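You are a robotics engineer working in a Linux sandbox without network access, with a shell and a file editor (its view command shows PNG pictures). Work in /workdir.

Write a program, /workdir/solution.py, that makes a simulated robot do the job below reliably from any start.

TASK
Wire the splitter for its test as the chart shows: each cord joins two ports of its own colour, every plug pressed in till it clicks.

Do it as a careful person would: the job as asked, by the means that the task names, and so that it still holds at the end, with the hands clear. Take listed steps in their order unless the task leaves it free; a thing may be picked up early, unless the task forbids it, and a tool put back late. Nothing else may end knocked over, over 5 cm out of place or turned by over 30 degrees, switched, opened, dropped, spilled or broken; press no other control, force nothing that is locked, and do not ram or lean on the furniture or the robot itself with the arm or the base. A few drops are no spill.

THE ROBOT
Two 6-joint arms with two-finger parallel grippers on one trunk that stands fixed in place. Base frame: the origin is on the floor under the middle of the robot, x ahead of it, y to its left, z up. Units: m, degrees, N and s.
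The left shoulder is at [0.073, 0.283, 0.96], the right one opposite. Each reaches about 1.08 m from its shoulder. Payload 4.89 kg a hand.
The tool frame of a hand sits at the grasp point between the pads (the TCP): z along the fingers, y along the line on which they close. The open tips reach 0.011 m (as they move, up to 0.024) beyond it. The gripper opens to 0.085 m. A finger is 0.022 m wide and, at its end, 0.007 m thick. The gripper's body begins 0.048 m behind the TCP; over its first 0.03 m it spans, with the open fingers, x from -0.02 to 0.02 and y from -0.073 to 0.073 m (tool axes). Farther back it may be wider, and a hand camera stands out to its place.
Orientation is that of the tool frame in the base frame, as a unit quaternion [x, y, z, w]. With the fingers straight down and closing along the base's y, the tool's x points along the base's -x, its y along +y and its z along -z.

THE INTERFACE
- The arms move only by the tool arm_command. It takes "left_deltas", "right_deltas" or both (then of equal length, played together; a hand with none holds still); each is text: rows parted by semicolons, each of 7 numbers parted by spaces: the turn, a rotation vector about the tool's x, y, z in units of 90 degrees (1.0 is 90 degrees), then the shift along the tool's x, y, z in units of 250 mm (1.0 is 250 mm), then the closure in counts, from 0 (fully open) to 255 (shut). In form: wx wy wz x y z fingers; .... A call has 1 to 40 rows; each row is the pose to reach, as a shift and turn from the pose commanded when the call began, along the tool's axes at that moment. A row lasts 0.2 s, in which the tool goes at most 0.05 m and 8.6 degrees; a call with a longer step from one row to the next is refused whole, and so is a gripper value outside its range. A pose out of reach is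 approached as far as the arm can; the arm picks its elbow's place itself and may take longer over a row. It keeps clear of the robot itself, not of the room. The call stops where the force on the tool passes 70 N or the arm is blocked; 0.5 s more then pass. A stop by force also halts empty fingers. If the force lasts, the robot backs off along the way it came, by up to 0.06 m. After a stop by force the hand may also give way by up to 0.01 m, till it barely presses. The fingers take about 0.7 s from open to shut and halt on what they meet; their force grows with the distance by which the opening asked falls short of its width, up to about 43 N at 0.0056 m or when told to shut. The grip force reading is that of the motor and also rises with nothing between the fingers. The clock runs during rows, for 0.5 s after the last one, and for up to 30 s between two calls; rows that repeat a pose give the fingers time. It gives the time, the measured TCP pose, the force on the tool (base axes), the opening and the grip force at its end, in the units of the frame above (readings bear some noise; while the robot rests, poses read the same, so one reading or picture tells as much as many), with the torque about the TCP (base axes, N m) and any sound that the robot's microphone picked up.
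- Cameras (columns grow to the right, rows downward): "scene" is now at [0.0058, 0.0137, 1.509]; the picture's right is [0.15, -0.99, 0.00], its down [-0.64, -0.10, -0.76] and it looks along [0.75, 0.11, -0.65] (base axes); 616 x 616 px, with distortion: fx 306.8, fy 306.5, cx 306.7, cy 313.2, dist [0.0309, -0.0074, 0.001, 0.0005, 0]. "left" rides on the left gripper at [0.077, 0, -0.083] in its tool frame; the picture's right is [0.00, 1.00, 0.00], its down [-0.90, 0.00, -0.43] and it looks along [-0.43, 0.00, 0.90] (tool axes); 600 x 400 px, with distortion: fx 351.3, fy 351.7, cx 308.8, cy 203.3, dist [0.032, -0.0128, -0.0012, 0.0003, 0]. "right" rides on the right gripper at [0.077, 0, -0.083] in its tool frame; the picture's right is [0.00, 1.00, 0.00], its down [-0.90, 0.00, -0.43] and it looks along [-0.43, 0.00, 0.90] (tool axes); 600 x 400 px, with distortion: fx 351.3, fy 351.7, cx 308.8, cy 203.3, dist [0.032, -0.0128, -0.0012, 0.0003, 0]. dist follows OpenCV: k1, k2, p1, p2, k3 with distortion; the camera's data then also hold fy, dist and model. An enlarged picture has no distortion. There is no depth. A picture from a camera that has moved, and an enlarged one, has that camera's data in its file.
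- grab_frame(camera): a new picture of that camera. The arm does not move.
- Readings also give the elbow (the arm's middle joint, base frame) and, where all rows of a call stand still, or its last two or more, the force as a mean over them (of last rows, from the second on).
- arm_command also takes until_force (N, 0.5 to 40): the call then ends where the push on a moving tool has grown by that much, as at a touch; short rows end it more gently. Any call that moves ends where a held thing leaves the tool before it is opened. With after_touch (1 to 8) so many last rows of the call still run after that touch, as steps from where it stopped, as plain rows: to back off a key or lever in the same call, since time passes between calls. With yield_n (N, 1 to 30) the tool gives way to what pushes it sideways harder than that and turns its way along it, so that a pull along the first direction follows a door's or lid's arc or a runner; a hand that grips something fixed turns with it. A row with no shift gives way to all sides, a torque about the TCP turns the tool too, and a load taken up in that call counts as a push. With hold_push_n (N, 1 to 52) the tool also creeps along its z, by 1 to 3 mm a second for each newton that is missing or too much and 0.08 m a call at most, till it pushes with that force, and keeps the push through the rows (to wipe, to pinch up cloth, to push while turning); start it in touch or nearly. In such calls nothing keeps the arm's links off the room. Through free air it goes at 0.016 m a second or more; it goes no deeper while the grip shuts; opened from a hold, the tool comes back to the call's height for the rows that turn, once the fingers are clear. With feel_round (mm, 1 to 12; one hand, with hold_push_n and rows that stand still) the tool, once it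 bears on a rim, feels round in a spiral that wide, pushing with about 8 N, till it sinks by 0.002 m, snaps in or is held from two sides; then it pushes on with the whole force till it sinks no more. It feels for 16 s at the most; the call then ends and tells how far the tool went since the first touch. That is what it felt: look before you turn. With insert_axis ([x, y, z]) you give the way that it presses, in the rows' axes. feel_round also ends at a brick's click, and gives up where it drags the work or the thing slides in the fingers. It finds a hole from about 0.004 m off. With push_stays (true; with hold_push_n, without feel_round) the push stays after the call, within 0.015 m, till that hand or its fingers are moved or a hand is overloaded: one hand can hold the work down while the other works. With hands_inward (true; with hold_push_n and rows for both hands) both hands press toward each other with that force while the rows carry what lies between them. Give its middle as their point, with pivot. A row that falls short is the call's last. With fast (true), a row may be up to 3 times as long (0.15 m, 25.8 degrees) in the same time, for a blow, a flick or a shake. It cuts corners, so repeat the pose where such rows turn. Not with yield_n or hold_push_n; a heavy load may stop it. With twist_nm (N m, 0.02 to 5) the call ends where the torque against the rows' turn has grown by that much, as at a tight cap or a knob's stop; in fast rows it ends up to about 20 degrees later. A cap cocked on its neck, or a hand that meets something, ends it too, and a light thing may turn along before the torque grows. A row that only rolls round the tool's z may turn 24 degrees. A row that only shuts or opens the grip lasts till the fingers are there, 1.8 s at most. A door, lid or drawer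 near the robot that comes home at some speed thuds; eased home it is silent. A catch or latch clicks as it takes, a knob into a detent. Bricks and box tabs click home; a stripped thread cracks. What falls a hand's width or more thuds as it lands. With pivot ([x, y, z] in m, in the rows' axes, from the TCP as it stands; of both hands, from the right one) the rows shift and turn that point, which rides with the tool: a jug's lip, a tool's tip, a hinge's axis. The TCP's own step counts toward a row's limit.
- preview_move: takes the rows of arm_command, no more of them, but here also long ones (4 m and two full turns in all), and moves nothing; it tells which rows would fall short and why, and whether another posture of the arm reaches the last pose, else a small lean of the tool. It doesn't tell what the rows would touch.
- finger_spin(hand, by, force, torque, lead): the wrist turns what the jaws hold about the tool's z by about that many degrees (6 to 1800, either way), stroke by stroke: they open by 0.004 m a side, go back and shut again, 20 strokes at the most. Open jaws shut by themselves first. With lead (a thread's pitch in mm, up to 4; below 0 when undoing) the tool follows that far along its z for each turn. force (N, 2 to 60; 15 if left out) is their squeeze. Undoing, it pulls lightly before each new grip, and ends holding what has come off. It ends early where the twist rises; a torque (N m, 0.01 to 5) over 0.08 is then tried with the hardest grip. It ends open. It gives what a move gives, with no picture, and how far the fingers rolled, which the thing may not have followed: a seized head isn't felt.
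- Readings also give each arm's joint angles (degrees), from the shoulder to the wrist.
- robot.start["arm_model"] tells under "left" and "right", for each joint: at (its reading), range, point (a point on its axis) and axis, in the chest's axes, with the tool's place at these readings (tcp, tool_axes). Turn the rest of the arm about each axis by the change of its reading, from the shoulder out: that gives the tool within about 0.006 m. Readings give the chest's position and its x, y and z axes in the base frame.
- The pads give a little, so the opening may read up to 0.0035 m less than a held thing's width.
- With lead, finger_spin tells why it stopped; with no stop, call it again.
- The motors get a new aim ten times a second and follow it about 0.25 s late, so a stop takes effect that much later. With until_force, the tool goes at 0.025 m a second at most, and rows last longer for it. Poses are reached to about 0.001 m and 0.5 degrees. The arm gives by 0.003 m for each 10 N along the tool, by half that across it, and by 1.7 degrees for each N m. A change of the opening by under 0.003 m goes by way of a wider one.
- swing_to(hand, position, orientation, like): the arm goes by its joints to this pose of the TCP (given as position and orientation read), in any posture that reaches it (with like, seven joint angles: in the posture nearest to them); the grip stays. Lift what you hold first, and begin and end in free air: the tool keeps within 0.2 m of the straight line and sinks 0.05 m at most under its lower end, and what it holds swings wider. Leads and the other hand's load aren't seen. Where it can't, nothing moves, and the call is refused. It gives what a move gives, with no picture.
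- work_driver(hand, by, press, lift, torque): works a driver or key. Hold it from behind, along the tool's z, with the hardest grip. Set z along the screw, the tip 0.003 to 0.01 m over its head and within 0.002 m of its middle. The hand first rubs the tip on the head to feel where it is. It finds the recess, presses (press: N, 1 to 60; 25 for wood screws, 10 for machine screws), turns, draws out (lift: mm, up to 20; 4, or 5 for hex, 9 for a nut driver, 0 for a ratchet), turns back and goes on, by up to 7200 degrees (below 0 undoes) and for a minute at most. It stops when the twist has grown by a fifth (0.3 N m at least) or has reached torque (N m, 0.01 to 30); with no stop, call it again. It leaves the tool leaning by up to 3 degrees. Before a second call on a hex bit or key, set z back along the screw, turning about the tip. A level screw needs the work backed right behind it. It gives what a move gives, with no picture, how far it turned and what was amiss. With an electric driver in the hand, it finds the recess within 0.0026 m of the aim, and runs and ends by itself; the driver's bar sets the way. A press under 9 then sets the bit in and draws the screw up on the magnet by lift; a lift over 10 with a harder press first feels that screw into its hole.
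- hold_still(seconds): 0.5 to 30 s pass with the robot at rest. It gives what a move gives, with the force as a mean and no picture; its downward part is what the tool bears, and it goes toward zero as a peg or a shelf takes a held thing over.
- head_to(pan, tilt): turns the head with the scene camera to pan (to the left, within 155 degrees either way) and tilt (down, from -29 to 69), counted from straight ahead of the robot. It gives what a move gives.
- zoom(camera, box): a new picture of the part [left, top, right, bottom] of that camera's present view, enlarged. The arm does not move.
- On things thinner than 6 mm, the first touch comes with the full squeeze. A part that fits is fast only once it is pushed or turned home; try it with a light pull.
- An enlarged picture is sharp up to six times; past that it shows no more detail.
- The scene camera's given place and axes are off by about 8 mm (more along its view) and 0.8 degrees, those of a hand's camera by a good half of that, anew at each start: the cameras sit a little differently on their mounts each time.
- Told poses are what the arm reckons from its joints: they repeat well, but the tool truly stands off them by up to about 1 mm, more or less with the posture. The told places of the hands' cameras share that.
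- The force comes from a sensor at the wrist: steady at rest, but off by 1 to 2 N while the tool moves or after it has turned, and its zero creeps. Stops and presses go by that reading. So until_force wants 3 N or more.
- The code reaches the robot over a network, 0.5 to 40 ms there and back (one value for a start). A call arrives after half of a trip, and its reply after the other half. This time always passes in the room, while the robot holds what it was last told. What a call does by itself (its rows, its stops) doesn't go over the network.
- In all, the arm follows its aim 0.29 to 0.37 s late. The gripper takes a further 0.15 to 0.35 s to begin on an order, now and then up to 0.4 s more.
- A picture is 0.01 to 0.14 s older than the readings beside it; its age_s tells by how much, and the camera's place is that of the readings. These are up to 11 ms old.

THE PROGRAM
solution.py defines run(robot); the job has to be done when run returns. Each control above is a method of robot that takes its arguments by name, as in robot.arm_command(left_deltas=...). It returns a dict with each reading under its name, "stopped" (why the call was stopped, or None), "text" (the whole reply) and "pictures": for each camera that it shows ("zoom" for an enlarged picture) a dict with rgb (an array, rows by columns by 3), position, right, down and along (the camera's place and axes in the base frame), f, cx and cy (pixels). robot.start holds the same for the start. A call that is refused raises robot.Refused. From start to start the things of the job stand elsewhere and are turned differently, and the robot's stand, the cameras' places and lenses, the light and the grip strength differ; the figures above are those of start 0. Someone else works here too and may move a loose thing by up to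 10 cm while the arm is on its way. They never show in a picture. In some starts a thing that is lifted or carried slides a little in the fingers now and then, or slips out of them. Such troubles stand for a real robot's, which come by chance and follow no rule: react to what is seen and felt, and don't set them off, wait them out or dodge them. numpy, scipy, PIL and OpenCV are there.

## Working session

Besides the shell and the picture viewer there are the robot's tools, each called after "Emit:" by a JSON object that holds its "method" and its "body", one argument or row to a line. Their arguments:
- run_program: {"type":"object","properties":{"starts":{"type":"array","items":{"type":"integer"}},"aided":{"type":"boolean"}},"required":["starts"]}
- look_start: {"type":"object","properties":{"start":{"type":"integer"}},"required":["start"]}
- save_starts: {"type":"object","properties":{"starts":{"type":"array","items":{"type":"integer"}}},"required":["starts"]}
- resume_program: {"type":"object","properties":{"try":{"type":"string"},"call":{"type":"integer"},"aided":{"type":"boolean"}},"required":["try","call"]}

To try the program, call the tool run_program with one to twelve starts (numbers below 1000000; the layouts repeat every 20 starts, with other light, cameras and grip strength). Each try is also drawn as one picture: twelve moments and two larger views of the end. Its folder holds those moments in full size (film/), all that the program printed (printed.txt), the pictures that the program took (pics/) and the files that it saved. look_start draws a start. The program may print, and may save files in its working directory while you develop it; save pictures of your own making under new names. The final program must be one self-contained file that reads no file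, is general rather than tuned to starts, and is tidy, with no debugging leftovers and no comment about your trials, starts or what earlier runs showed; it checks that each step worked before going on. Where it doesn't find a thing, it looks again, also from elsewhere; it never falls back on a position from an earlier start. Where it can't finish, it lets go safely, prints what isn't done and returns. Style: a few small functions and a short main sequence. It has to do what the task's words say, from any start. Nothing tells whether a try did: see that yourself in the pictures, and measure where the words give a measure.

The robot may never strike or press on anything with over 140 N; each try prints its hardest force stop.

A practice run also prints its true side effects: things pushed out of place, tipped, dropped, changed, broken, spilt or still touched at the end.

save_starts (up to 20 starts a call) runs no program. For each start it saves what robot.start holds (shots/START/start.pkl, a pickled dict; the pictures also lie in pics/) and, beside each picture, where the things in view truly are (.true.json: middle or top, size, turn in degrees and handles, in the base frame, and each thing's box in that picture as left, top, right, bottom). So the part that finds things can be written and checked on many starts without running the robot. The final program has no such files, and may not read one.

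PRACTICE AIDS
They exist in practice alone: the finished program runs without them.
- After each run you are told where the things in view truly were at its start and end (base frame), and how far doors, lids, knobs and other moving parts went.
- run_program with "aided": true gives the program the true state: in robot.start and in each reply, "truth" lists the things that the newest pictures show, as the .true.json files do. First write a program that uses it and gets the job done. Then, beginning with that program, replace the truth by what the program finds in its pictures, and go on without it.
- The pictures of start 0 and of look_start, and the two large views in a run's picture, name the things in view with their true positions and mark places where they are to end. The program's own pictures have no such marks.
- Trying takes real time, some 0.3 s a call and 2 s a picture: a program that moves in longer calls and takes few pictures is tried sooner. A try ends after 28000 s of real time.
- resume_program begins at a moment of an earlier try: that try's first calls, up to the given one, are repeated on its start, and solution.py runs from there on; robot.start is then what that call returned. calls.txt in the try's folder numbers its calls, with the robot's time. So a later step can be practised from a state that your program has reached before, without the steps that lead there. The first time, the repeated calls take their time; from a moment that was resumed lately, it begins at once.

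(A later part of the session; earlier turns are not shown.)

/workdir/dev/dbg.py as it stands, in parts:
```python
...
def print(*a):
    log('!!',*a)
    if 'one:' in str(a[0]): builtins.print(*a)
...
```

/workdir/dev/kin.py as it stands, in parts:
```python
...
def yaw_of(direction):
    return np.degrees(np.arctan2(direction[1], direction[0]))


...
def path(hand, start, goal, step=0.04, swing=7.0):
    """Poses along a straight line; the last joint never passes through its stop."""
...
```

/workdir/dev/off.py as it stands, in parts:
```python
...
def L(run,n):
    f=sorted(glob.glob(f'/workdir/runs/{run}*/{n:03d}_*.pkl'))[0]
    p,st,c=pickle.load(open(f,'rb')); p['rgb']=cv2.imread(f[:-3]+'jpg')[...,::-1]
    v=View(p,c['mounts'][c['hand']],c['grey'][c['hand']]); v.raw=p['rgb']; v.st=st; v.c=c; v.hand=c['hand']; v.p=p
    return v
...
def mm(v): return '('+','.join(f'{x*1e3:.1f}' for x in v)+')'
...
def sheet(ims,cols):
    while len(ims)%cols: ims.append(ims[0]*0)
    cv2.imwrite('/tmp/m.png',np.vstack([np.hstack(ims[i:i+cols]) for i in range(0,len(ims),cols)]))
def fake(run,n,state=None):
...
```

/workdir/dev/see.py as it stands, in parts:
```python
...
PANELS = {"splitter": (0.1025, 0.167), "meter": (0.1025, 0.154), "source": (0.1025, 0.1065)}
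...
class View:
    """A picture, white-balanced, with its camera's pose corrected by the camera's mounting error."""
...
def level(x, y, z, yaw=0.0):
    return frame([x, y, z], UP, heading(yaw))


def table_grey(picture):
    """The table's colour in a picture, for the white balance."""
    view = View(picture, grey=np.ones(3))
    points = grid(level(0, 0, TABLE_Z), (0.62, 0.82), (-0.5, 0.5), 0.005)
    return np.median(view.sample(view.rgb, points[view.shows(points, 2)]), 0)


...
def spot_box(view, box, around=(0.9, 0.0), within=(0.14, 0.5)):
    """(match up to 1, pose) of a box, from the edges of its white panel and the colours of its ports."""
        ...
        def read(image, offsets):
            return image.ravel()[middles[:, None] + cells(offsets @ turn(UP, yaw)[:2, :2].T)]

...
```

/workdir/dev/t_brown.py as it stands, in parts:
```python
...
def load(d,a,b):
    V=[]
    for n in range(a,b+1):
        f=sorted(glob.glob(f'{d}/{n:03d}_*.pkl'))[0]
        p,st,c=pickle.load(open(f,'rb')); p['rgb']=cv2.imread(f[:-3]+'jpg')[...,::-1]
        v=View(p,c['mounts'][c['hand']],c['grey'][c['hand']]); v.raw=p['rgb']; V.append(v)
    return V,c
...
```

Emit:
{"method": "run_program", "body": {
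  "starts": [80,82,84,85,87,89,90,93,94,95,97,99]
}}

```text
start 80: the program ran to its end; ended at 1453 s after 851 calls; force stops 0; side effects: none; picture: runs/025_start80/film.png
truly, at the start (base frame, m): yellow test cord middle [0.611, 0.271, 0.742]; yellow test plug middle [0.632, 0.145, 0.745], turned 164.0 degrees; yellow test plug middle [0.666, 0.156, 0.745], turned 172.0 degrees; yellow test cord middle [0.72, 0.355, 0.743]; yellow test plug middle [0.684, 0.235, 0.745], turned -89.0 degrees; yellow test plug middle [0.726, 0.224, 0.745], turned -97.0 degrees; blue test cord middle [0.775, -0.035, 0.742]; blue test plug middle [0.776, 0.093, 0.745], turned 127.0 degrees; blue test plug middle [0.811, 0.088, 0.745], turned 143.0 degrees; orange test cord middle [0.659, -0.159, 0.742]; orange test plug middle [0.647, -0.031, 0.745], turned 88.0 degrees; orange test plug middle [0.683, -0.033, 0.745], turned 80.0 degrees; green test cord middle [0.742, -0.103, 0.742]; green test plug middle [0.748, 0.025, 0.745], turned 78.0 degrees; green test plug middle [0.783, 0.019, 0.745], turned 79.0 degrees; brown test cord middle [0.708, 0.276, 0.742]
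truly, at the end (base frame, m): yellow test cord middle [0.861, 0.276, 0.803]; yellow test plug middle [0.918, 0.294, 0.813], turned -76.0 degrees; yellow test plug middle [0.917, 0.199, 0.813], turned 90.0 degrees; yellow test cord middle [0.823, 0.269, 0.796]; yellow test plug middle [0.872, 0.282, 0.813], turned -75.0 degrees; yellow test plug middle [0.869, 0.2, 0.813], turned 90.0 degrees; blue test cord middle [0.893, 0.009, 0.808]; blue test plug middle [0.922, -0.013, 0.813], turned -94.0 degrees; blue test plug middle [0.917, 0.121, 0.813], turned -90.0 degrees; orange test cord middle [0.886, -0.006, 0.807]; orange test plug middle [0.918, -0.058, 0.813], turned -94.0 degrees; orange test plug middle [0.917, 0.075, 0.813], turned -90.0 degrees; green test cord middle [0.835, 0.022, 0.795]; green test plug middle [0.874, -0.009, 0.813], turned -95.0 degrees; green test plug middle [0.869, 0.121, 0.813], turned -90.0 degrees; brown test cord middle [0.847, 0.045, 0.799]
IN A: the yellow plug can't be grasped where it lies
IN A: the yellow plug can't be grasped where it lies
CH 3: the green plug can't be grasped where it lies
Done: all twelve plugs are seated.

start 82: the program ran to its end; ended at 1171 s after 667 calls; force stops 0; side effects: none; picture: runs/025_start82/film.png
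truly, at the start (base frame, m): yellow test cord middle [0.597, 0.269, 0.739]; yellow test plug middle [0.648, 0.152, 0.745], turned -141.0 degrees; yellow test plug middle [0.678, 0.171, 0.745], turned -169.0 degrees; yellow test cord middle [0.709, 0.147, 0.742]; yellow test plug middle [0.661, 0.028, 0.745], turned 75.0 degrees; yellow test plug middle [0.696, 0.019, 0.745], turned 77.0 degrees; blue test cord middle [0.773, -0.248, 0.743]; blue test plug middle [0.775, -0.12, 0.745], turned -101.0 degrees; blue test plug middle [0.811, -0.125, 0.745], turned -101.0 degrees; orange test cord middle [0.777, -0.122, 0.742]; orange test plug middle [0.744, 0.002, 0.745], turned 94.0 degrees; orange test plug middle [0.779, 0.006, 0.745], turned 92.0 degrees; green test cord middle [0.709, -0.251, 0.742]; green test plug middle [0.706, -0.112, 0.745], turned 94.0 degrees; green test plug middle [0.739, -0.139, 0.745], turned -82.0 degrees; brown test cord middle [0.769, 0.24, 0.742]
truly, at the end (base frame, m): yellow test cord middle [0.83, 0.146, 0.802]; yellow test plug middle [0.881, 0.179, 0.813], turned -82.0 degrees; yellow test plug middle [0.869, 0.099, 0.813], turned 90.0 degrees; yellow test cord middle [0.88, 0.159, 0.797]; yellow test plug middle [0.917, 0.099, 0.813], turned 90.0 degrees; yellow test plug middle [0.928, 0.186, 0.813], turned -82.0 degrees; blue test cord middle [0.886, -0.045, 0.805]; blue test plug middle [0.917, 0.021, 0.813], turned 90.0 degrees; blue test plug middle [0.929, -0.1, 0.813], turned -85.0 degrees; orange test cord middle [0.897, -0.081, 0.809]; orange test plug middle [0.933, -0.146, 0.813], turned -85.0 degrees; orange test plug middle [0.917, -0.025, 0.813], turned -90.0 degrees; green test cord middle [0.871, -0.071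, 0.816]; green test plug middle [0.881, -0.104, 0.813], turned -85.0 degrees; green test plug middle [0.869, 0.021, 0.813], turned -90.0 degrees; brown test cord middle [0.875, -0.039, 0.816]
CH 1: the blue plug can't be grasped where it lies
Done: all twelve plugs are seated.

start 84: the program ran to its end; ended at 29 s after 14 calls; force stops 0; side effects: none; picture: runs/025_start84/film.png
truly, at the start (base frame, m): yellow test cord middle [0.687, 0.107, 0.744]; yellow test plug middle [0.622, -0.001, 0.745], turned -43.0 degrees; yellow test plug middle [0.657, -0.018, 0.745], turned 26.0 degrees; yellow test cord middle [0.695, 0.178, 0.744]; yellow test plug middle [0.686, 0.052, 0.749], turned -78.0 degrees; yellow test plug middle [0.736, 0.054, 0.747], turned -164.0 degrees; blue test cord middle [0.79, -0.315, 0.743]; blue test plug middle [0.779, -0.188, 0.745], turned -93.0 degrees; blue test plug middle [0.814, -0.189, 0.745], turned 88.0 degrees; orange test cord middle [0.694, -0.356, 0.742]; orange test plug middle [0.632, -0.244, 0.745], turned 112.0 degrees; orange test plug middle [0.666, -0.231, 0.745], turned 104.0 degrees; green test cord middle [0.731, -0.239, 0.742]; green test plug middle [0.65, -0.14, 0.745], turned 121.0 degrees; green test plug middle [0.681, -0.121, 0.745], turned 118.0 degrees; brown test cord middle [0.71, 0.068, 0.742]
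truly, at the end (base frame, m): yellow test cord middle [0.687, 0.107, 0.744]; yellow test plug middle [0.622, -0.001, 0.745], turned -43.0 degrees; yellow test plug middle [0.657, -0.018, 0.745], turned 26.0 degrees; yellow test cord middle [0.695, 0.178, 0.744]; yellow test plug middle [0.686, 0.052, 0.749], turned -78.0 degrees; yellow test plug middle [0.736, 0.054, 0.747], turned -164.0 degrees; blue test cord middle [0.79, -0.315, 0.743]; blue test plug middle [0.779, -0.188, 0.745], turned -93.0 degrees; blue test plug middle [0.814, -0.189, 0.745], turned 88.0 degrees; orange test cord middle [0.694, -0.356, 0.742]; orange test plug middle [0.632, -0.244, 0.745], turned 112.0 degrees; orange test plug middle [0.666, -0.231, 0.745], turned 104.0 degrees; green test cord middle [0.731, -0.239, 0.742]; green test plug middle [0.65, -0.14, 0.745], turned 121.0 degrees; green test plug middle [0.681, -0.121, 0.745], turned 118.0 degrees; brown test cord middle [0.71, 0.068, 0.742]
the three boxes weren't found
Not done: no plug is seated in IN A, IN B, OUT 1, OUT 2, OUT 3, OUT 4, CH 1, CH 2, CH 3, CH 4, 1310, 1550.

start 85: the program ran to its end; ended at 1439 s after 821 calls; force stops 0; side effects: none; picture: runs/025_start85/film.png
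truly, at the start (base frame, m): yellow test cord middle [0.692, 0.156, 0.743]; yellow test plug middle [0.63, 0.043, 0.745], turned 105.0 degrees; yellow test plug middle [0.664, 0.031, 0.745], turned 110.0 degrees; yellow test cord middle [0.72, 0.209, 0.744]; yellow test plug middle [0.706, 0.087, 0.745], turned -90.0 degrees; yellow test plug middle [0.742, 0.078, 0.745], turned 176.0 degrees; blue test cord middle [0.78, -0.23, 0.742]; blue test plug middle [0.771, -0.102, 0.745], turned 87.0 degrees; blue test plug middle [0.807, -0.104, 0.745], turned 79.0 degrees; orange test cord middle [0.593, -0.23, 0.738]; orange test plug middle [0.638, -0.111, 0.745], turned -55.0 degrees; orange test plug middle [0.669, -0.128, 0.745], turned -113.0 degrees; green test cord middle [0.668, -0.164, 0.742]; green test plug middle [0.654, -0.037, 0.745], turned 108.0 degrees; green test plug middle [0.69, -0.038, 0.745], turned 83.0 degrees; brown test cord middle [0.814, 0.107, 0.742]
truly, at the end (base frame, m): yellow test cord middle [0.876, 0.085, 0.818]; yellow test plug middle [0.856, 0.182, 0.813], turned 94.0 degrees; yellow test plug middle [0.871, 0.094, 0.813], turned -87.0 degrees; yellow test cord middle [0.872, 0.164, 0.797]; yellow test plug middle [0.904, 0.185, 0.813], turned -86.0 degrees; blue test cord middle [0.881, -0.041, 0.801]; blue test plug middle [0.917, -0.109, 0.813], turned -90.0 degrees; orange test cord middle [0.884, -0.107, 0.804]; green test cord middle [0.845, -0.053, 0.799]; green test plug middle [0.876, 0.016, 0.813], turned 93.0 degrees; green test plug middle [0.869, -0.109, 0.813], turned -90.0 degrees; brown test cord middle [0.851, -0.066, 0.804]; brown test plug middle [0.879, -0.029, 0.813], turned 93.0 degrees; laser source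 middle [0.88, 0.207, 0.764], turned -86.0 degrees
CH 2: the orange plug can't be grasped where it lies
CH 2: the orange plug can't be grasped where it lies
CH 2: the orange plug can't be grasped where it lies
OUT 3: the right hand shut to 9.0 mm on the green plug
Done: all twelve plugs are seated.

start 87: the program ran to its end; ended at 1135 s after 656 calls; force stops 0; side effects: none; picture: runs/025_start87/film.png
truly, at the start (base frame, m): yellow test cord middle [0.67, 0.189, 0.742]; yellow test plug middle [0.634, 0.067, 0.745], turned 82.0 degrees; yellow test plug middle [0.669, 0.062, 0.745], turned 74.0 degrees; yellow test cord middle [0.734, 0.052, 0.742]; yellow test plug middle [0.681, -0.066, 0.745], turned 72.0 degrees; yellow test plug middle [0.716, -0.074, 0.745], turned 81.0 degrees; blue test cord middle [0.825, -0.282, 0.742]; blue test plug middle [0.772, -0.165, 0.745], turned 107.0 degrees; blue test plug middle [0.807, -0.155, 0.745], turned 99.0 degrees; orange test cord middle [0.657, -0.285, 0.742]; orange test plug middle [0.629, -0.159, 0.745], turned 97.0 degrees; orange test plug middle [0.664, -0.159, 0.745], turned 127.0 degrees; green test cord middle [0.688, -0.306, 0.743]; green test plug middle [0.699, -0.179, 0.745], turned -171.0 degrees; green test plug middle [0.733, -0.185, 0.745], turned 145.0 degrees; brown test cord middle [0.786, 0.145, 0.743]
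truly, at the end (base frame, m): yellow test cord middle [0.868, 0.064, 0.798]; yellow test plug middle [0.916, -0.005, 0.813], turned 89.0 degrees; yellow test plug middle [0.91, 0.086, 0.813], turned -80.0 degrees; yellow test cord middle [0.817, 0.051, 0.798]; yellow test plug middle [0.863, 0.078, 0.813], turned -80.0 degrees; yellow test plug middle [0.868, -0.004, 0.813], turned 89.0 degrees; blue test cord middle [0.926, -0.167, 0.804]; blue test plug middle [0.914, -0.083, 0.813], turned 89.0 degrees; blue test plug middle [0.942, -0.209, 0.813], turned -85.0 degrees; orange test cord middle [0.891, -0.217, 0.797]; orange test plug middle [0.913, -0.129, 0.813], turned 89.0 degrees; orange test plug middle [0.946, -0.255, 0.813], turned -85.0 degrees; green test cord middle [0.878, -0.187, 0.806]; green test plug middle [0.894, -0.213, 0.813], turned -85.0 degrees; green test plug middle [0.866, -0.082, 0.813], turned -91.0 degrees; brown test cord middle [0.914, -0.162, 0.816]
CH 1: the left hand has no way to its goal
Done: all twelve plugs are seated.

start 89: the program ran to its end; ended at 1141 s after 644 calls; force stops 0; side effects: none; picture: runs/025_start89/film.png
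truly, at the start (base frame, m): yellow test cord middle [0.708, 0.171, 0.743]; yellow test plug middle [0.634, 0.065, 0.745], turned 15.0 degrees; yellow test plug middle [0.666, 0.052, 0.745], turned -94.0 degrees; yellow test cord middle [0.736, 0.177, 0.743]; yellow test plug middle [0.709, 0.052, 0.745], turned 125.0 degrees; yellow test plug middle [0.744, 0.049, 0.745], turned 60.0 degrees; blue test cord middle [0.799, -0.141, 0.742]; blue test plug middle [0.782, -0.014, 0.745], turned 131.0 degrees; blue test plug middle [0.817, -0.014, 0.745], turned 87.0 degrees; orange test cord middle [0.62, -0.268, 0.742]; orange test plug middle [0.632, -0.14, 0.745], turned 72.0 degrees; orange test plug middle [0.667, -0.149, 0.745], turned 68.0 degrees; green test cord middle [0.76, -0.146, 0.743]; green test plug middle [0.686, -0.056, 0.745], turned 17.0 degrees; green test plug middle [0.708, -0.019, 0.745], turned 118.0 degrees; brown test cord middle [0.791, 0.189, 0.742]
truly, at the end (base frame, m): yellow test cord middle [0.853, 0.11, 0.797]; yellow test plug middle [0.85, 0.183, 0.813], turned -92.0 degrees; yellow test plug middle [0.867, 0.094, 0.813], turned -89.0 degrees; yellow test cord middle [0.864, 0.166, 0.799]; yellow test plug middle [0.898, 0.182, 0.813], turned -92.0 degrees; blue test cord middle [0.881, -0.096, 0.808]; blue test plug middle [0.908, -0.117, 0.813], turned -90.0 degrees; orange test cord middle [0.877, -0.123, 0.81]; green test cord middle [0.85, -0.093, 0.813]; green test plug middle [0.868, 0.016, 0.813], turned 91.0 degrees; green test plug middle [0.86, -0.117, 0.813], turned -90.0 degrees; brown test cord middle [0.888, -0.055, 0.827]; brown test plug middle [0.869, -0.03, 0.813], turned -89.0 degrees; laser source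 middle [0.877, 0.206, 0.764], turned -92.0 degrees
Done: all twelve plugs are seated.

start 90: the program ran to its end; ended at 2385 s after 1467 calls; force stops 0; side effects: none; picture: runs/025_start90/film.png
truly, at the start (base frame, m): yellow test cord middle [0.62, 0.099, 0.742]; yellow test plug middle [0.616, -0.029, 0.745], turned 97.0 degrees; yellow test plug middle [0.651, -0.025, 0.745], turned 89.0 degrees; yellow test cord middle [0.76, 0.119, 0.743]; yellow test plug middle [0.695, 0.008, 0.745], turned 53.0 degrees; yellow test plug middle [0.729, -0.005, 0.745], turned 98.0 degrees; blue test cord middle [0.869, -0.279, 0.742]; blue test plug middle [0.778, -0.188, 0.745], turned 129.0 degrees; blue test plug middle [0.807, -0.167, 0.745], turned 125.0 degrees; orange test cord middle [0.607, -0.218, 0.742]; orange test plug middle [0.619, -0.09, 0.745], turned 29.0 degrees; orange test plug middle [0.654, -0.098, 0.745], turned 18.0 degrees; green test cord middle [0.756, -0.155, 0.742]; green test plug middle [0.772, -0.035, 0.745], turned 92.0 degrees; green test plug middle [0.808, -0.035, 0.745], turned 84.0 degrees; brown test cord middle [0.787, 0.163, 0.743]
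truly, at the end (base frame, m): yellow test cord middle [0.874, 0.105, 0.809]; yellow test plug middle [0.899, 0.13, 0.813], turned -89.0 degrees; yellow test cord middle [0.811, 0.032, 0.788]; yellow test plug middle [0.744, -0.059, 0.759], turned -167.0 degrees; yellow test plug middle [0.851, 0.129, 0.813], turned 91.0 degrees; blue test cord middle [0.953, -0.075, 0.796]; blue test plug middle [0.917, -0.029, 0.813], turned 90.0 degrees; blue test plug middle [0.927, -0.144, 0.813], turned -102.0 degrees; orange test cord middle [0.877, -0.141, 0.807]; orange test plug middle [0.917, -0.075, 0.813], turned -90.0 degrees; green test cord middle [0.824, -0.059, 0.811]; green test plug middle [0.869, -0.029, 0.813], turned 90.0 degrees; green test plug middle [0.88, -0.134, 0.813], turned -102.0 degrees; brown test cord middle [0.836, -0.085, 0.801]; brown test plug middle [0.869, -0.075, 0.813], turned 90.0 degrees
CH 1: the blue plug can't be grasped where it lies
CH 1: the blue plug can't be grasped where it lies
OUT 2: the orange plug can't be grasped where it lies
OUT 4: the brown plug can't be grasped where it lies
CH 3: stopped in row 5 (right hand): the held thing left the tool; the commanded pose is now the measured one
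OUT 3: the green plug can't be grasped where it lies
OUT 3: the green plug can't be grasped where it lies
IN B: the yellow plug isn't where it was seen
IN B: neither hand can get at the yellow plug or its cord
IN B: the yellow plug isn't where it was seen
IN B: the yellow plug isn't where it was seen
IN B: neither hand can get at the yellow plug or its cord
IN B: the yellow plug isn't where it was seen
IN B: neither hand can get at the yellow plug or its cord
IN B: the yellow plug isn't where it was seen
IN B: neither hand can get at the yellow plug or its cord
IN B: the yellow plug isn't where it was seen
IN B: the yellow plug isn't where it was seen
IN B: neither hand can get at the yellow plug or its cord
IN B: the yellow plug isn't where it was seen
IN B: the yellow plug isn't where it was seen
IN B: neither hand can get at the yellow plug or its cord
IN B: the yellow plug isn't where it was seen
IN B: the yellow plug isn't where it was seen
IN B: neither hand can get at the yellow plug or its cord
IN B: the yellow plug isn't where it was seen
IN B: the fingers missed the yellow plug and its cord
IN B: the yellow plug isn't where it was seen
Not done: no plug is seated in IN B.

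start 93: the program ran to its end; ended at 1202 s after 679 calls; force stops 0; side effects: none; picture: runs/025_start93/film.png
truly, at the start (base frame, m): yellow test cord middle [0.718, 0.034, 0.742]; yellow test plug middle [0.725, -0.093, 0.745], turned 96.0 degrees; yellow test plug middle [0.76, -0.086, 0.745], turned 102.0 degrees; yellow test cord middle [0.678, 0.11, 0.743]; yellow test plug middle [0.661, -0.017, 0.745], turned 103.0 degrees; yellow test plug middle [0.694, -0.017, 0.745], turned -88.0 degrees; blue test cord middle [0.82, -0.304, 0.742]; blue test plug middle [0.772, -0.185, 0.745], turned 105.0 degrees; blue test plug middle [0.807, -0.176, 0.745], turned 97.0 degrees; orange test cord middle [0.645, -0.275, 0.742]; orange test plug middle [0.637, -0.147, 0.745], turned 86.0 degrees; orange test plug middle [0.673, -0.15, 0.745], turned 78.0 degrees; green test cord middle [0.714, -0.354, 0.742]; green test plug middle [0.698, -0.227, 0.745], turned 90.0 degrees; green test plug middle [0.734, -0.227, 0.745], turned 83.0 degrees; brown test cord middle [0.798, 0.106, 0.742]
truly, at the end (base frame, m): yellow test cord middle [0.823, 0.038, 0.801]; yellow test plug middle [0.863, 0.073, 0.813], turned -89.0 degrees; yellow test plug middle [0.869, -0.001, 0.813], turned 90.0 degrees; yellow test cord middle [0.871, 0.062, 0.799]; yellow test plug middle [0.917, -0.001, 0.813], turned 90.0 degrees; yellow test plug middle [0.911, 0.074, 0.813], turned -89.0 degrees; blue test cord middle [0.869, -0.173, 0.803]; blue test plug middle [0.93, -0.199, 0.813], turned -82.0 degrees; blue test plug middle [0.917, -0.079, 0.813], turned 90.0 degrees; orange test cord middle [0.889, -0.224, 0.813]; orange test plug middle [0.917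, -0.125, 0.813], turned 90.0 degrees; orange test plug middle [0.936, -0.244, 0.813], turned -82.0 degrees; green test cord middle [0.864, -0.184, 0.805]; green test plug middle [0.882, -0.205, 0.813], turned -82.0 degrees; green test plug middle [0.869, -0.079, 0.813], turned -90.0 degrees; brown test cord middle [0.888, -0.119, 0.824]
OUT 1: the blue plug can't be grasped where it lies
Done: all twelve plugs are seated.

start 94: the program ran to its end; ended at 1213 s after 690 calls; force stops 0; side effects: none; picture: runs/025_start94/film.png
truly, at the start (base frame, m): yellow test cord middle [0.584, 0.069, 0.734]; yellow test plug middle [0.629, -0.05, 0.745], turned -75.0 degrees; yellow test plug middle [0.66, -0.033, 0.745], turned -146.0 degrees; yellow test cord middle [0.704, 0.195, 0.742]; yellow test plug middle [0.702, 0.067, 0.745], turned 98.0 degrees; yellow test plug middle [0.738, 0.072, 0.745], turned 90.0 degrees; blue test cord middle [0.741, -0.241, 0.742]; blue test plug middle [0.773, -0.117, 0.745], turned -137.0 degrees; blue test plug middle [0.807, -0.13, 0.745], turned 60.0 degrees; orange test cord middle [0.715, -0.164, 0.742]; orange test plug middle [0.717, -0.032, 0.745], turned 45.0 degrees; orange test plug middle [0.751, -0.045, 0.745], turned -83.0 degrees; green test cord middle [0.739, -0.326, 0.743]; green test plug middle [0.751, -0.199, 0.745], turned 44.0 degrees; green test plug middle [0.786, -0.205, 0.745], turned 84.0 degrees; brown test cord middle [0.796, 0.095, 0.742]
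truly, at the end (base frame, m): yellow test cord middle [0.845, 0.055, 0.798]; yellow test plug middle [0.869, 0.049, 0.813], turned 90.0 degrees; yellow test plug middle [0.877, 0.145, 0.813], turned 79.0 degrees; yellow test cord middle [0.889, 0.123, 0.797]; yellow test plug middle [0.924, 0.135, 0.813], turned -101.0 degrees; yellow test plug middle [0.917, 0.049, 0.813], turned -90.0 degrees; blue test cord middle [0.906, -0.087, 0.808]; blue test plug middle [0.917, -0.029, 0.813], turned -90.0 degrees; orange test cord middle [0.873, -0.16, 0.8]; orange test plug middle [0.917, -0.075, 0.813], turned 90.0 degrees; green test cord middle [0.83, -0.115, 0.798]; green test plug middle [0.869, -0.029, 0.813], turned 90.0 degrees; brown test cord middle [0.857, -0.13, 0.796]; brown test plug middle [0.869, -0.075, 0.813], turned -90.0 degrees
CH 3: the green plug can't be grasped where it lies
CH 3: the green plug can't be grasped where it lies
Done: all twelve plugs are seated.

start 95: the program ran to its end; ended at 1515 s after 860 calls; force stops 0; side effects: none; picture: runs/025_start95/film.png
truly, at the start (base frame, m): yellow test cord middle [0.679, 0.3, 0.743]; yellow test plug middle [0.634, 0.18, 0.745], turned 88.0 degrees; yellow test plug middle [0.671, 0.173, 0.745], turned 99.0 degrees; yellow test cord middle [0.657, 0.354, 0.743]; yellow test plug middle [0.7, 0.24, 0.746], turned -52.0 degrees; yellow test plug middle [0.744, 0.252, 0.745], turned 135.0 degrees; blue test cord middle [0.797, -0.028, 0.742]; blue test plug middle [0.77, 0.098, 0.745], turned 95.0 degrees; blue test plug middle [0.806, 0.1, 0.745], turned 87.0 degrees; orange test cord middle [0.586, -0.088, 0.736]; orange test plug middle [0.625, 0.034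, 0.745], turned -57.0 degrees; orange test plug middle [0.658, 0.018, 0.745], turned -21.0 degrees; green test cord middle [0.594, -0.023, 0.738]; green test plug middle [0.638, 0.097, 0.745], turned -53.0 degrees; green test plug middle [0.669, 0.08, 0.745], turned -11.0 degrees; brown test cord middle [0.775, 0.308, 0.742]
truly, at the end (base frame, m): yellow test cord middle [0.874, 0.273, 0.798]; yellow test plug middle [0.93, 0.294, 0.813], turned -90.0 degrees; yellow test plug middle [0.911, 0.208, 0.813], turned -89.0 degrees; yellow test cord middle [0.887, 0.176, 0.832]; yellow test plug middle [0.863, 0.208, 0.813], turned -88.0 degrees; yellow test plug middle [0.882, 0.294, 0.813], turned -90.0 degrees; blue test cord middle [0.893, 0.037, 0.809]; orange test cord middle [0.882, -0.023, 0.81]; orange test plug middle [0.936, -0.051, 0.813], turned -87.0 degrees; green test cord middle [0.841, 0.089, 0.8]; green test plug middle [0.886, -0.008, 0.813], turned 93.0 degrees; brown test cord middle [0.845, 0.028, 0.797]; brown test plug middle [0.888, -0.054, 0.813], turned -87.0 degrees; brown test plug middle [0.865, 0.084, 0.813], turned -89.0 degrees; laser source middle [0.908, 0.318, 0.764], turned -90.0 degrees
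IN A: the arms are in each other's way
CH 2: the orange plug can't be grasped where it lies
CH 3: the green plug can't be grasped where it lies
CH 3: the green plug can't be grasped where it lies
CH 3: the green plug can't be grasped where it lies
1550: the yellow plug can't be grasped where it lies
Done: all twelve plugs are seated.

start 97: the program ran to its end; ended at 1295 s after 748 calls; force stops 0; side effects: none; picture: runs/025_start97/film.png
truly, at the start (base frame, m): yellow test cord middle [0.671, 0.196, 0.742]; yellow test plug middle [0.619, 0.079, 0.745], turned 74.0 degrees; yellow test plug middle [0.653, 0.068, 0.745], turned 88.0 degrees; yellow test cord middle [0.759, 0.128, 0.742]; yellow test plug middle [0.733, 0.003, 0.745], turned 33.0 degrees; yellow test plug middle [0.769, 0.001, 0.745], turned 15.0 degrees; blue test cord middle [0.747, -0.198, 0.743]; blue test plug middle [0.771, -0.071, 0.745], turned -106.0 degrees; blue test plug middle [0.804, -0.083, 0.745], turned 82.0 degrees; orange test cord middle [0.632, -0.225, 0.742]; orange test plug middle [0.621, -0.097, 0.745], turned 87.0 degrees; orange test plug middle [0.657, -0.099, 0.745], turned 80.0 degrees; green test cord middle [0.734, -0.198, 0.743]; green test plug middle [0.7, -0.074, 0.745], turned 132.0 degrees; green test plug middle [0.736, -0.07, 0.745], turned -142.0 degrees; brown test cord middle [0.729, 0.211, 0.743]
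truly, at the end (base frame, m): yellow test cord middle [0.836, 0.157, 0.792]; yellow test plug middle [0.869, 0.099, 0.813], turned 90.0 degrees; yellow test plug middle [0.857, 0.191, 0.813], turned -101.0 degrees; yellow test cord middle [0.892, 0.153, 0.803]; yellow test plug middle [0.905, 0.181, 0.813], turned -101.0 degrees; blue test cord middle [0.878, -0.053, 0.807]; blue test plug middle [0.917, -0.101, 0.813], turned -87.0 degrees; blue test plug middle [0.917, 0.021, 0.813], turned -90.0 degrees; orange test cord middle [0.873, -0.103, 0.806]; orange test plug middle [0.917, -0.025, 0.813], turned 90.0 degrees; green test cord middle [0.833, -0.039, 0.8]; green test plug middle [0.869, -0.103, 0.813], turned -87.0 degrees; green test plug middle [0.869, 0.021, 0.813], turned -90.0 degrees; brown test cord middle [0.813, -0.07, 0.798]; brown test plug middle [0.869, -0.025, 0.813], turned -90.0 degrees
IN A: the yellow plug can't be grasped where it lies
Done: all twelve plugs are seated.

start 99: the program ran to its end; ended at 1602 s after 948 calls; force stops 0; side effects: none; picture: runs/025_start99/film.png
truly, at the start (base frame, m): yellow test cord middle [0.754, 0.082, 0.744]; yellow test plug middle [0.742, -0.045, 0.745], turned -126.0 degrees; yellow test plug middle [0.777, -0.044, 0.745], turned -168.0 degrees; yellow test cord middle [0.725, 0.075, 0.742]; yellow test plug middle [0.662, -0.037, 0.745], turned 133.0 degrees; yellow test plug middle [0.696, -0.05, 0.745], turned 114.0 degrees; blue test cord middle [0.792, -0.288, 0.742]; blue test plug middle [0.785, -0.16, 0.745], turned 86.0 degrees; blue test plug middle [0.821, -0.163, 0.745], turned 78.0 degrees; orange test cord middle [0.598, -0.238, 0.74]; orange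 test plug middle [0.634, -0.115, 0.745], turned -122.0 degrees; orange test plug middle [0.667, -0.13, 0.745], turned -15.0 degrees; green test cord middle [0.714, -0.257, 0.742]; green test plug middle [0.701, -0.13, 0.745], turned 89.0 degrees; green test plug middle [0.737, -0.131, 0.745], turned 81.0 degrees; brown test cord middle [0.791, 0.177, 0.742]
truly, at the end (base frame, m): yellow test cord middle [0.874, 0.088, 0.806]; yellow test plug middle [0.917, 0.139, 0.813], turned -86.0 degrees; yellow test plug middle [0.921, 0.049, 0.813], turned 92.0 degrees; yellow test cord middle [0.84, 0.056, 0.806]; yellow test plug middle [0.869, 0.136, 0.813], turned 94.0 degrees; yellow test plug middle [0.873, 0.048, 0.813], turned -89.0 degrees; blue test cord middle [0.871, -0.118, 0.803]; blue test plug middle [0.923, -0.029, 0.813], turned 92.0 degrees; orange test cord middle [0.88, -0.176, 0.81]; orange test plug middle [0.925, -0.075, 0.813], turned 92.0 degrees; green test cord middle [0.86, -0.136, 0.803]; green test plug middle [0.875, -0.031, 0.813], turned -88.0 degrees; brown test cord middle [0.86, -0.107, 0.805]; brown test plug middle [0.877, -0.077, 0.813], turned -88.0 degrees
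OUT 1: the blue plug can't be grasped where it lies
OUT 2: the orange plug can't be grasped where it lies
OUT 4: the brown plug can't be grasped where it lies
OUT 4: neither hand can get at the brown plug or its cord
OUT 4: the brown plug can't be grasped where it lies
OUT 4: neither hand can get at the brown plug or its cord
OUT 4: the fingers didn't shut squarely on the brown plug
OUT 4: the brown plug can't be grasped where it lies
Done: all twelve plugs are seated.
```

```bash
cd /workdir; ls runs/025_start84 runs/025_start84/pics | head -40; ls runs/025_start90/pics | wc -l; ls runs/025_start90/pics | tail -5; cat runs/025_start84/pics/$(ls runs/025_start84/pics | grep json | tail -1) | head -c 600
```

```text
runs/025_start84:
calls.txt
film
film.png
pics
printed.txt
solution.py

runs/025_start84/pics:
000_left.json
000_left.png
000_right.json
000_right.png
000_scene.json
000_scene.png
002_left.json
002_left.png
003_right.json
003_right.png
005_left.json
005_left.png
006_right.json
006_right.png
009_left.json
009_left.png
010_right.json
010_right.png
013_left.json
013_left.png
014_right.json
014_right.png
1078
992_right.png
995_zoom.json
995_zoom.png
997_zoom.json
997_zoom.png
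{"position": [0.7387, -0.1984, 1.1457], "right": [0.0035, 1.0, -0.0048], "down": [0.9043, -0.0012, 0.4269], "along": [0.4269, -0.0059, -0.9043], "f": 351.3, "cx": 308.8, "cy": 203.3, "fy": 351.7, "dist": [0.032, -0.0128, -0.0012, 0.0003, 0], "model": "radial", "age_s": 0.038}
```

```bash
cd /workdir && cat > dev/mp.py <<'E'
# montage of the harness's own pictures: mp.py COLS W 025_84:2,3,5
import sys,cv2,numpy as np,glob,os
cols=int(sys.argv[1]); W=int(sys.argv[2]); H=W*2//3; ims=[]
for a in sys.argv[3:]:
    d,ns=a.split(':'); d='/workdir/runs/'+d.replace('_','_start')
    for n in ns.split(','):
        for f in sorted(glob.glob(f'{d}/pics/{int(n):03d}_*.png')):
            im=cv2.resize(cv2.imread(f),(W,H),interpolation=cv2.INTER_AREA if W<600 else cv2.INTER_CUBIC)
            cv2.putText(im,os.path.basename(f)[:-4],(3,14),0,.5,(255,255,0),1); ims.append(im)
while len(ims)%cols: ims.append(np.zeros((H,W,3),np.uint8))
cv2.imwrite('/tmp/m.png',np.vstack([np.hstack(ims[i:i+cols]) for i in range(0,len(ims),cols)]))
E
cat >> dev/off.py <<'E'
import json
def P(run,n):
    f=sorted(glob.glob(f'/workdir/runs/{run}/pics/{n:03d}_*.png'))[0]
    p={k:(np.array(v) if isinstance(v,list) else v) for k,v in json.load(open(f[:-3]+'json')).items()}; p['rgb']=cv2.imread(f)[...,::-1]; p['cam']=f.split('_')[-1][:-4]
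    return p
E
python3 dev/mp.py 4 400 025_84:2,5,9,13,3,6,10,14; python3 - <<'E'
exec(open('/workdir/dev/off.py').read())
run='025_start84'; grey={'left':table_grey(P(run,2)),'right':table_grey(P(run,3))}; print(grey)
for n in (5,6,9,10,13,14):
    p=P(run,n); v=View(p,grey=grey[p['cam']])
    print(n,p['cam'],[(b,round(float(m),2),mm(T[:2,3]),round(yaw_of(T[:,0]))) for b in PANELS for m,T in [spot_box(v,b)]])
E
```

```text
{'left': array([101.5569, 103.    , 100.    ], dtype=float32), 'right': array([88.4197, 86.5042, 86.954 ], dtype=float32)}
5 left [('splitter', 0.44, '(906.0,-60.0)', 0), ('meter', 0.15, '(886.0,82.0)', 4), ('source', 0.51, '(879.0,105.0)', 4)]
6 right [('splitter', 0.97, '(899.0,-65.0)', 0), ('meter', 0.96, '(940.5,-257.0)', -2), ('source', 0.33, '(894.0,16.0)', 10)]
9 left [('splitter', 0.2, '(908.0,-63.0)', 0), ('meter', 0.2, '(884.0,119.0)', 4), ('source', 0.49, '(890.0,102.0)', 4)]
10 right [('splitter', 0.64, '(900.0,-67.0)', 0), ('meter', 0.93, '(941.0,-258.0)', -2), ('source', 0.23, '(900.0,-97.0)', 0)]
13 left [('splitter', 0.5, '(905.0,-58.0)', 0), ('meter', 0.18, '(906.0,-123.0)', 2), ('source', 0.53, '(884.0,103.0)', 4)]
14 right [('splitter', 0.98, '(898.0,-65.0)', 0), ('meter', 0.97, '(941.0,-257.0)', -1), ('source', 0.57, '(884.0,96.0)', 2)]
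```

View /tmp/m.png

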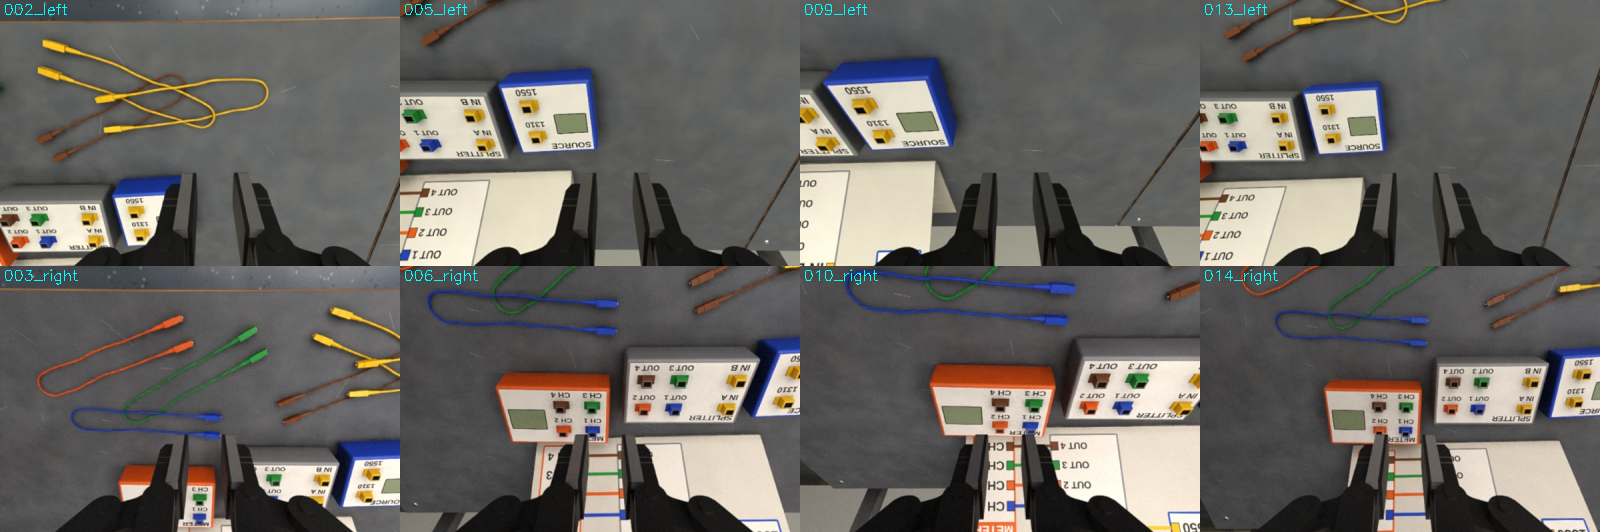

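```bash
cd /workdir && python3 - <<'E'
exec(open('/workdir/dev/off.py').read())
run='025_start84'; grey={'left':table_grey(P(run,2)),'right':table_grey(P(run,3))}
for n in (5,9,13):
    p=P(run,n); out=[]
    for dz in (-.018,-.012,-.006,0,.006,.012,.018):
        v=View(p,level(0,0,dz),grey=grey[p['cam']]); m,T=spot_box(v,'source',(.885,.10),(.03,.03)); out.append(f'{dz*1e3:.0f}: {m:.2f}')
    print(n,out)
E
sed -n '/^def spot_box/,/^def beside_box/p' dev/see.py | tail -22 | head -3 >/dev/null; grep -h " adjust" runs/02[124]*/log.txt | awk '{print $4}' | sort -n | head -8 | tr '\n' ' '; python3 - <<'E'
import pickle,glob,numpy as np
from scipy.spatial.transform import Rotation
M=[]
for d in sorted(glob.glob('/workdir/runs/02[124]_start*')):
    c=pickle.load(open(sorted(glob.glob(d+'/state_*.pkl'))[0],'rb'))
    for h,T in c['mounts'].items(): M.append(np.r_[T[:3,3]*1e3,Rotation.from_matrix(T[:3,:3]).as_rotvec(degrees=True)])
M=np.array(M); print('\nmount sd',M.std(0).round(1),'max',np.abs(M).max(0).round(1))
E
```

```text
5 ['-18: 0.51', '-12: 0.49', '-6: 0.50', '0: 0.49', '6: 0.82', '12: 1.00', '18: 1.00']
9 ['-18: 0.52', '-12: 0.51', '-6: 0.50', '0: 0.49', '6: 0.56', '12: 0.98', '18: 1.00']
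13 ['-18: 0.53', '-12: 0.49', '-6: 0.49', '0: 0.54', '6: 0.94', '12: 1.00', '18: 1.00']
85 86 87 89 89 89 89 91 
mount sd [2.7 2.8 5.5 0.3 0.3 0.3] max [ 7.3  7.2 17.2  0.7  0.7  0.9]
```

```bash
cd /workdir; python3 - <<'E'
import re
L=[l.split() for l in open('/workdir/runs/025_start90/calls.txt') if l[0].isdigit()]
s=''.join({'arm_command':'.','grab_frame':'F','zoom':'z'}[l[3]] for l in L)
for k in range(700,1100,100): print(k+1,L[k][1],s[k:k+100])
E
```

```text
701 1248.9 F.....z.....FF..z.z.z.......FF..F.F.F.F.F..F.F.F.F.F.....z.....FF..z.z.z.......zz.......zz.......zz.
801 1432.7 F..z........z.FF.FF..z.z.z......zz......z....zz.F..z........z.FF..z.z..FF..F.F.F.F.F..F.F.F.F.F...F.
901 1597.2 F.F.F.F..F.F.F.F..FF..z.z..FF..z.z..FF..F.F.F.F.F..F.F.F.F.F...F.F.F.F.F..F.F.F.F..FF..z.z.z..FF..F.
1001 1753.0 F.F.F.F..F.F.F.F.F...F.F.F.F.F..F.F.F.F...z..z..z..z..z..z..z.Fz..z..z..z..z.FF..z.z..FF..F.F.F.F.F.
```

```bash
cd /workdir && python3 dev/mp.py 4 450 025_90:815,816,843,847,863,865,868,871,879,880,889,893
```

```text
(no output)
```

View /tmp/m.png

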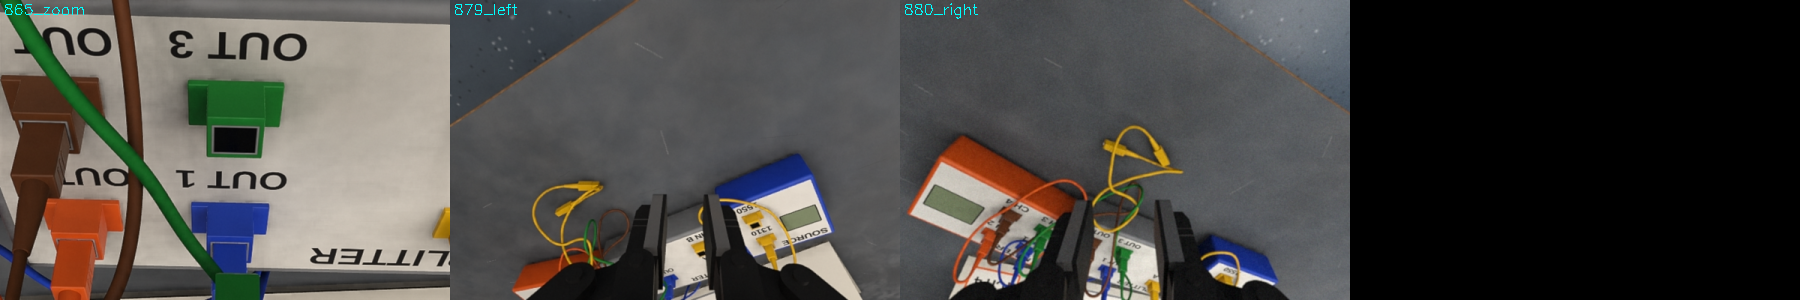

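```bash
cd /workdir && ls runs/025_start90/pics | grep png | sed 's/.png//' | sort -n | awk -F_ '$1>=875 && $1<=1010{printf "%s%s ", $1, substr($2,1,1)}'
```

```text
876l 877r 879l 880r 883z 885z 887z 894z 895z 902z 908z 909z 911l 914z 923z 925l 926r 929z 931z 934l 935r 938l 940l 942l 944l 946l 949r 951r 953r 955r 957r 962l 964l 966l 968l 970l 973r 975r 977r 979r 982l 983r 986z 988z 991l 992r 995z 997z 1000l 1001r 1004l 1006l 1008l 
```

```bash
cd /workdir && python3 dev/mp.py 4 450 025_90:902,911,925,926,929,931,938,942,949,951,953,957
```

```text
(no output)
```

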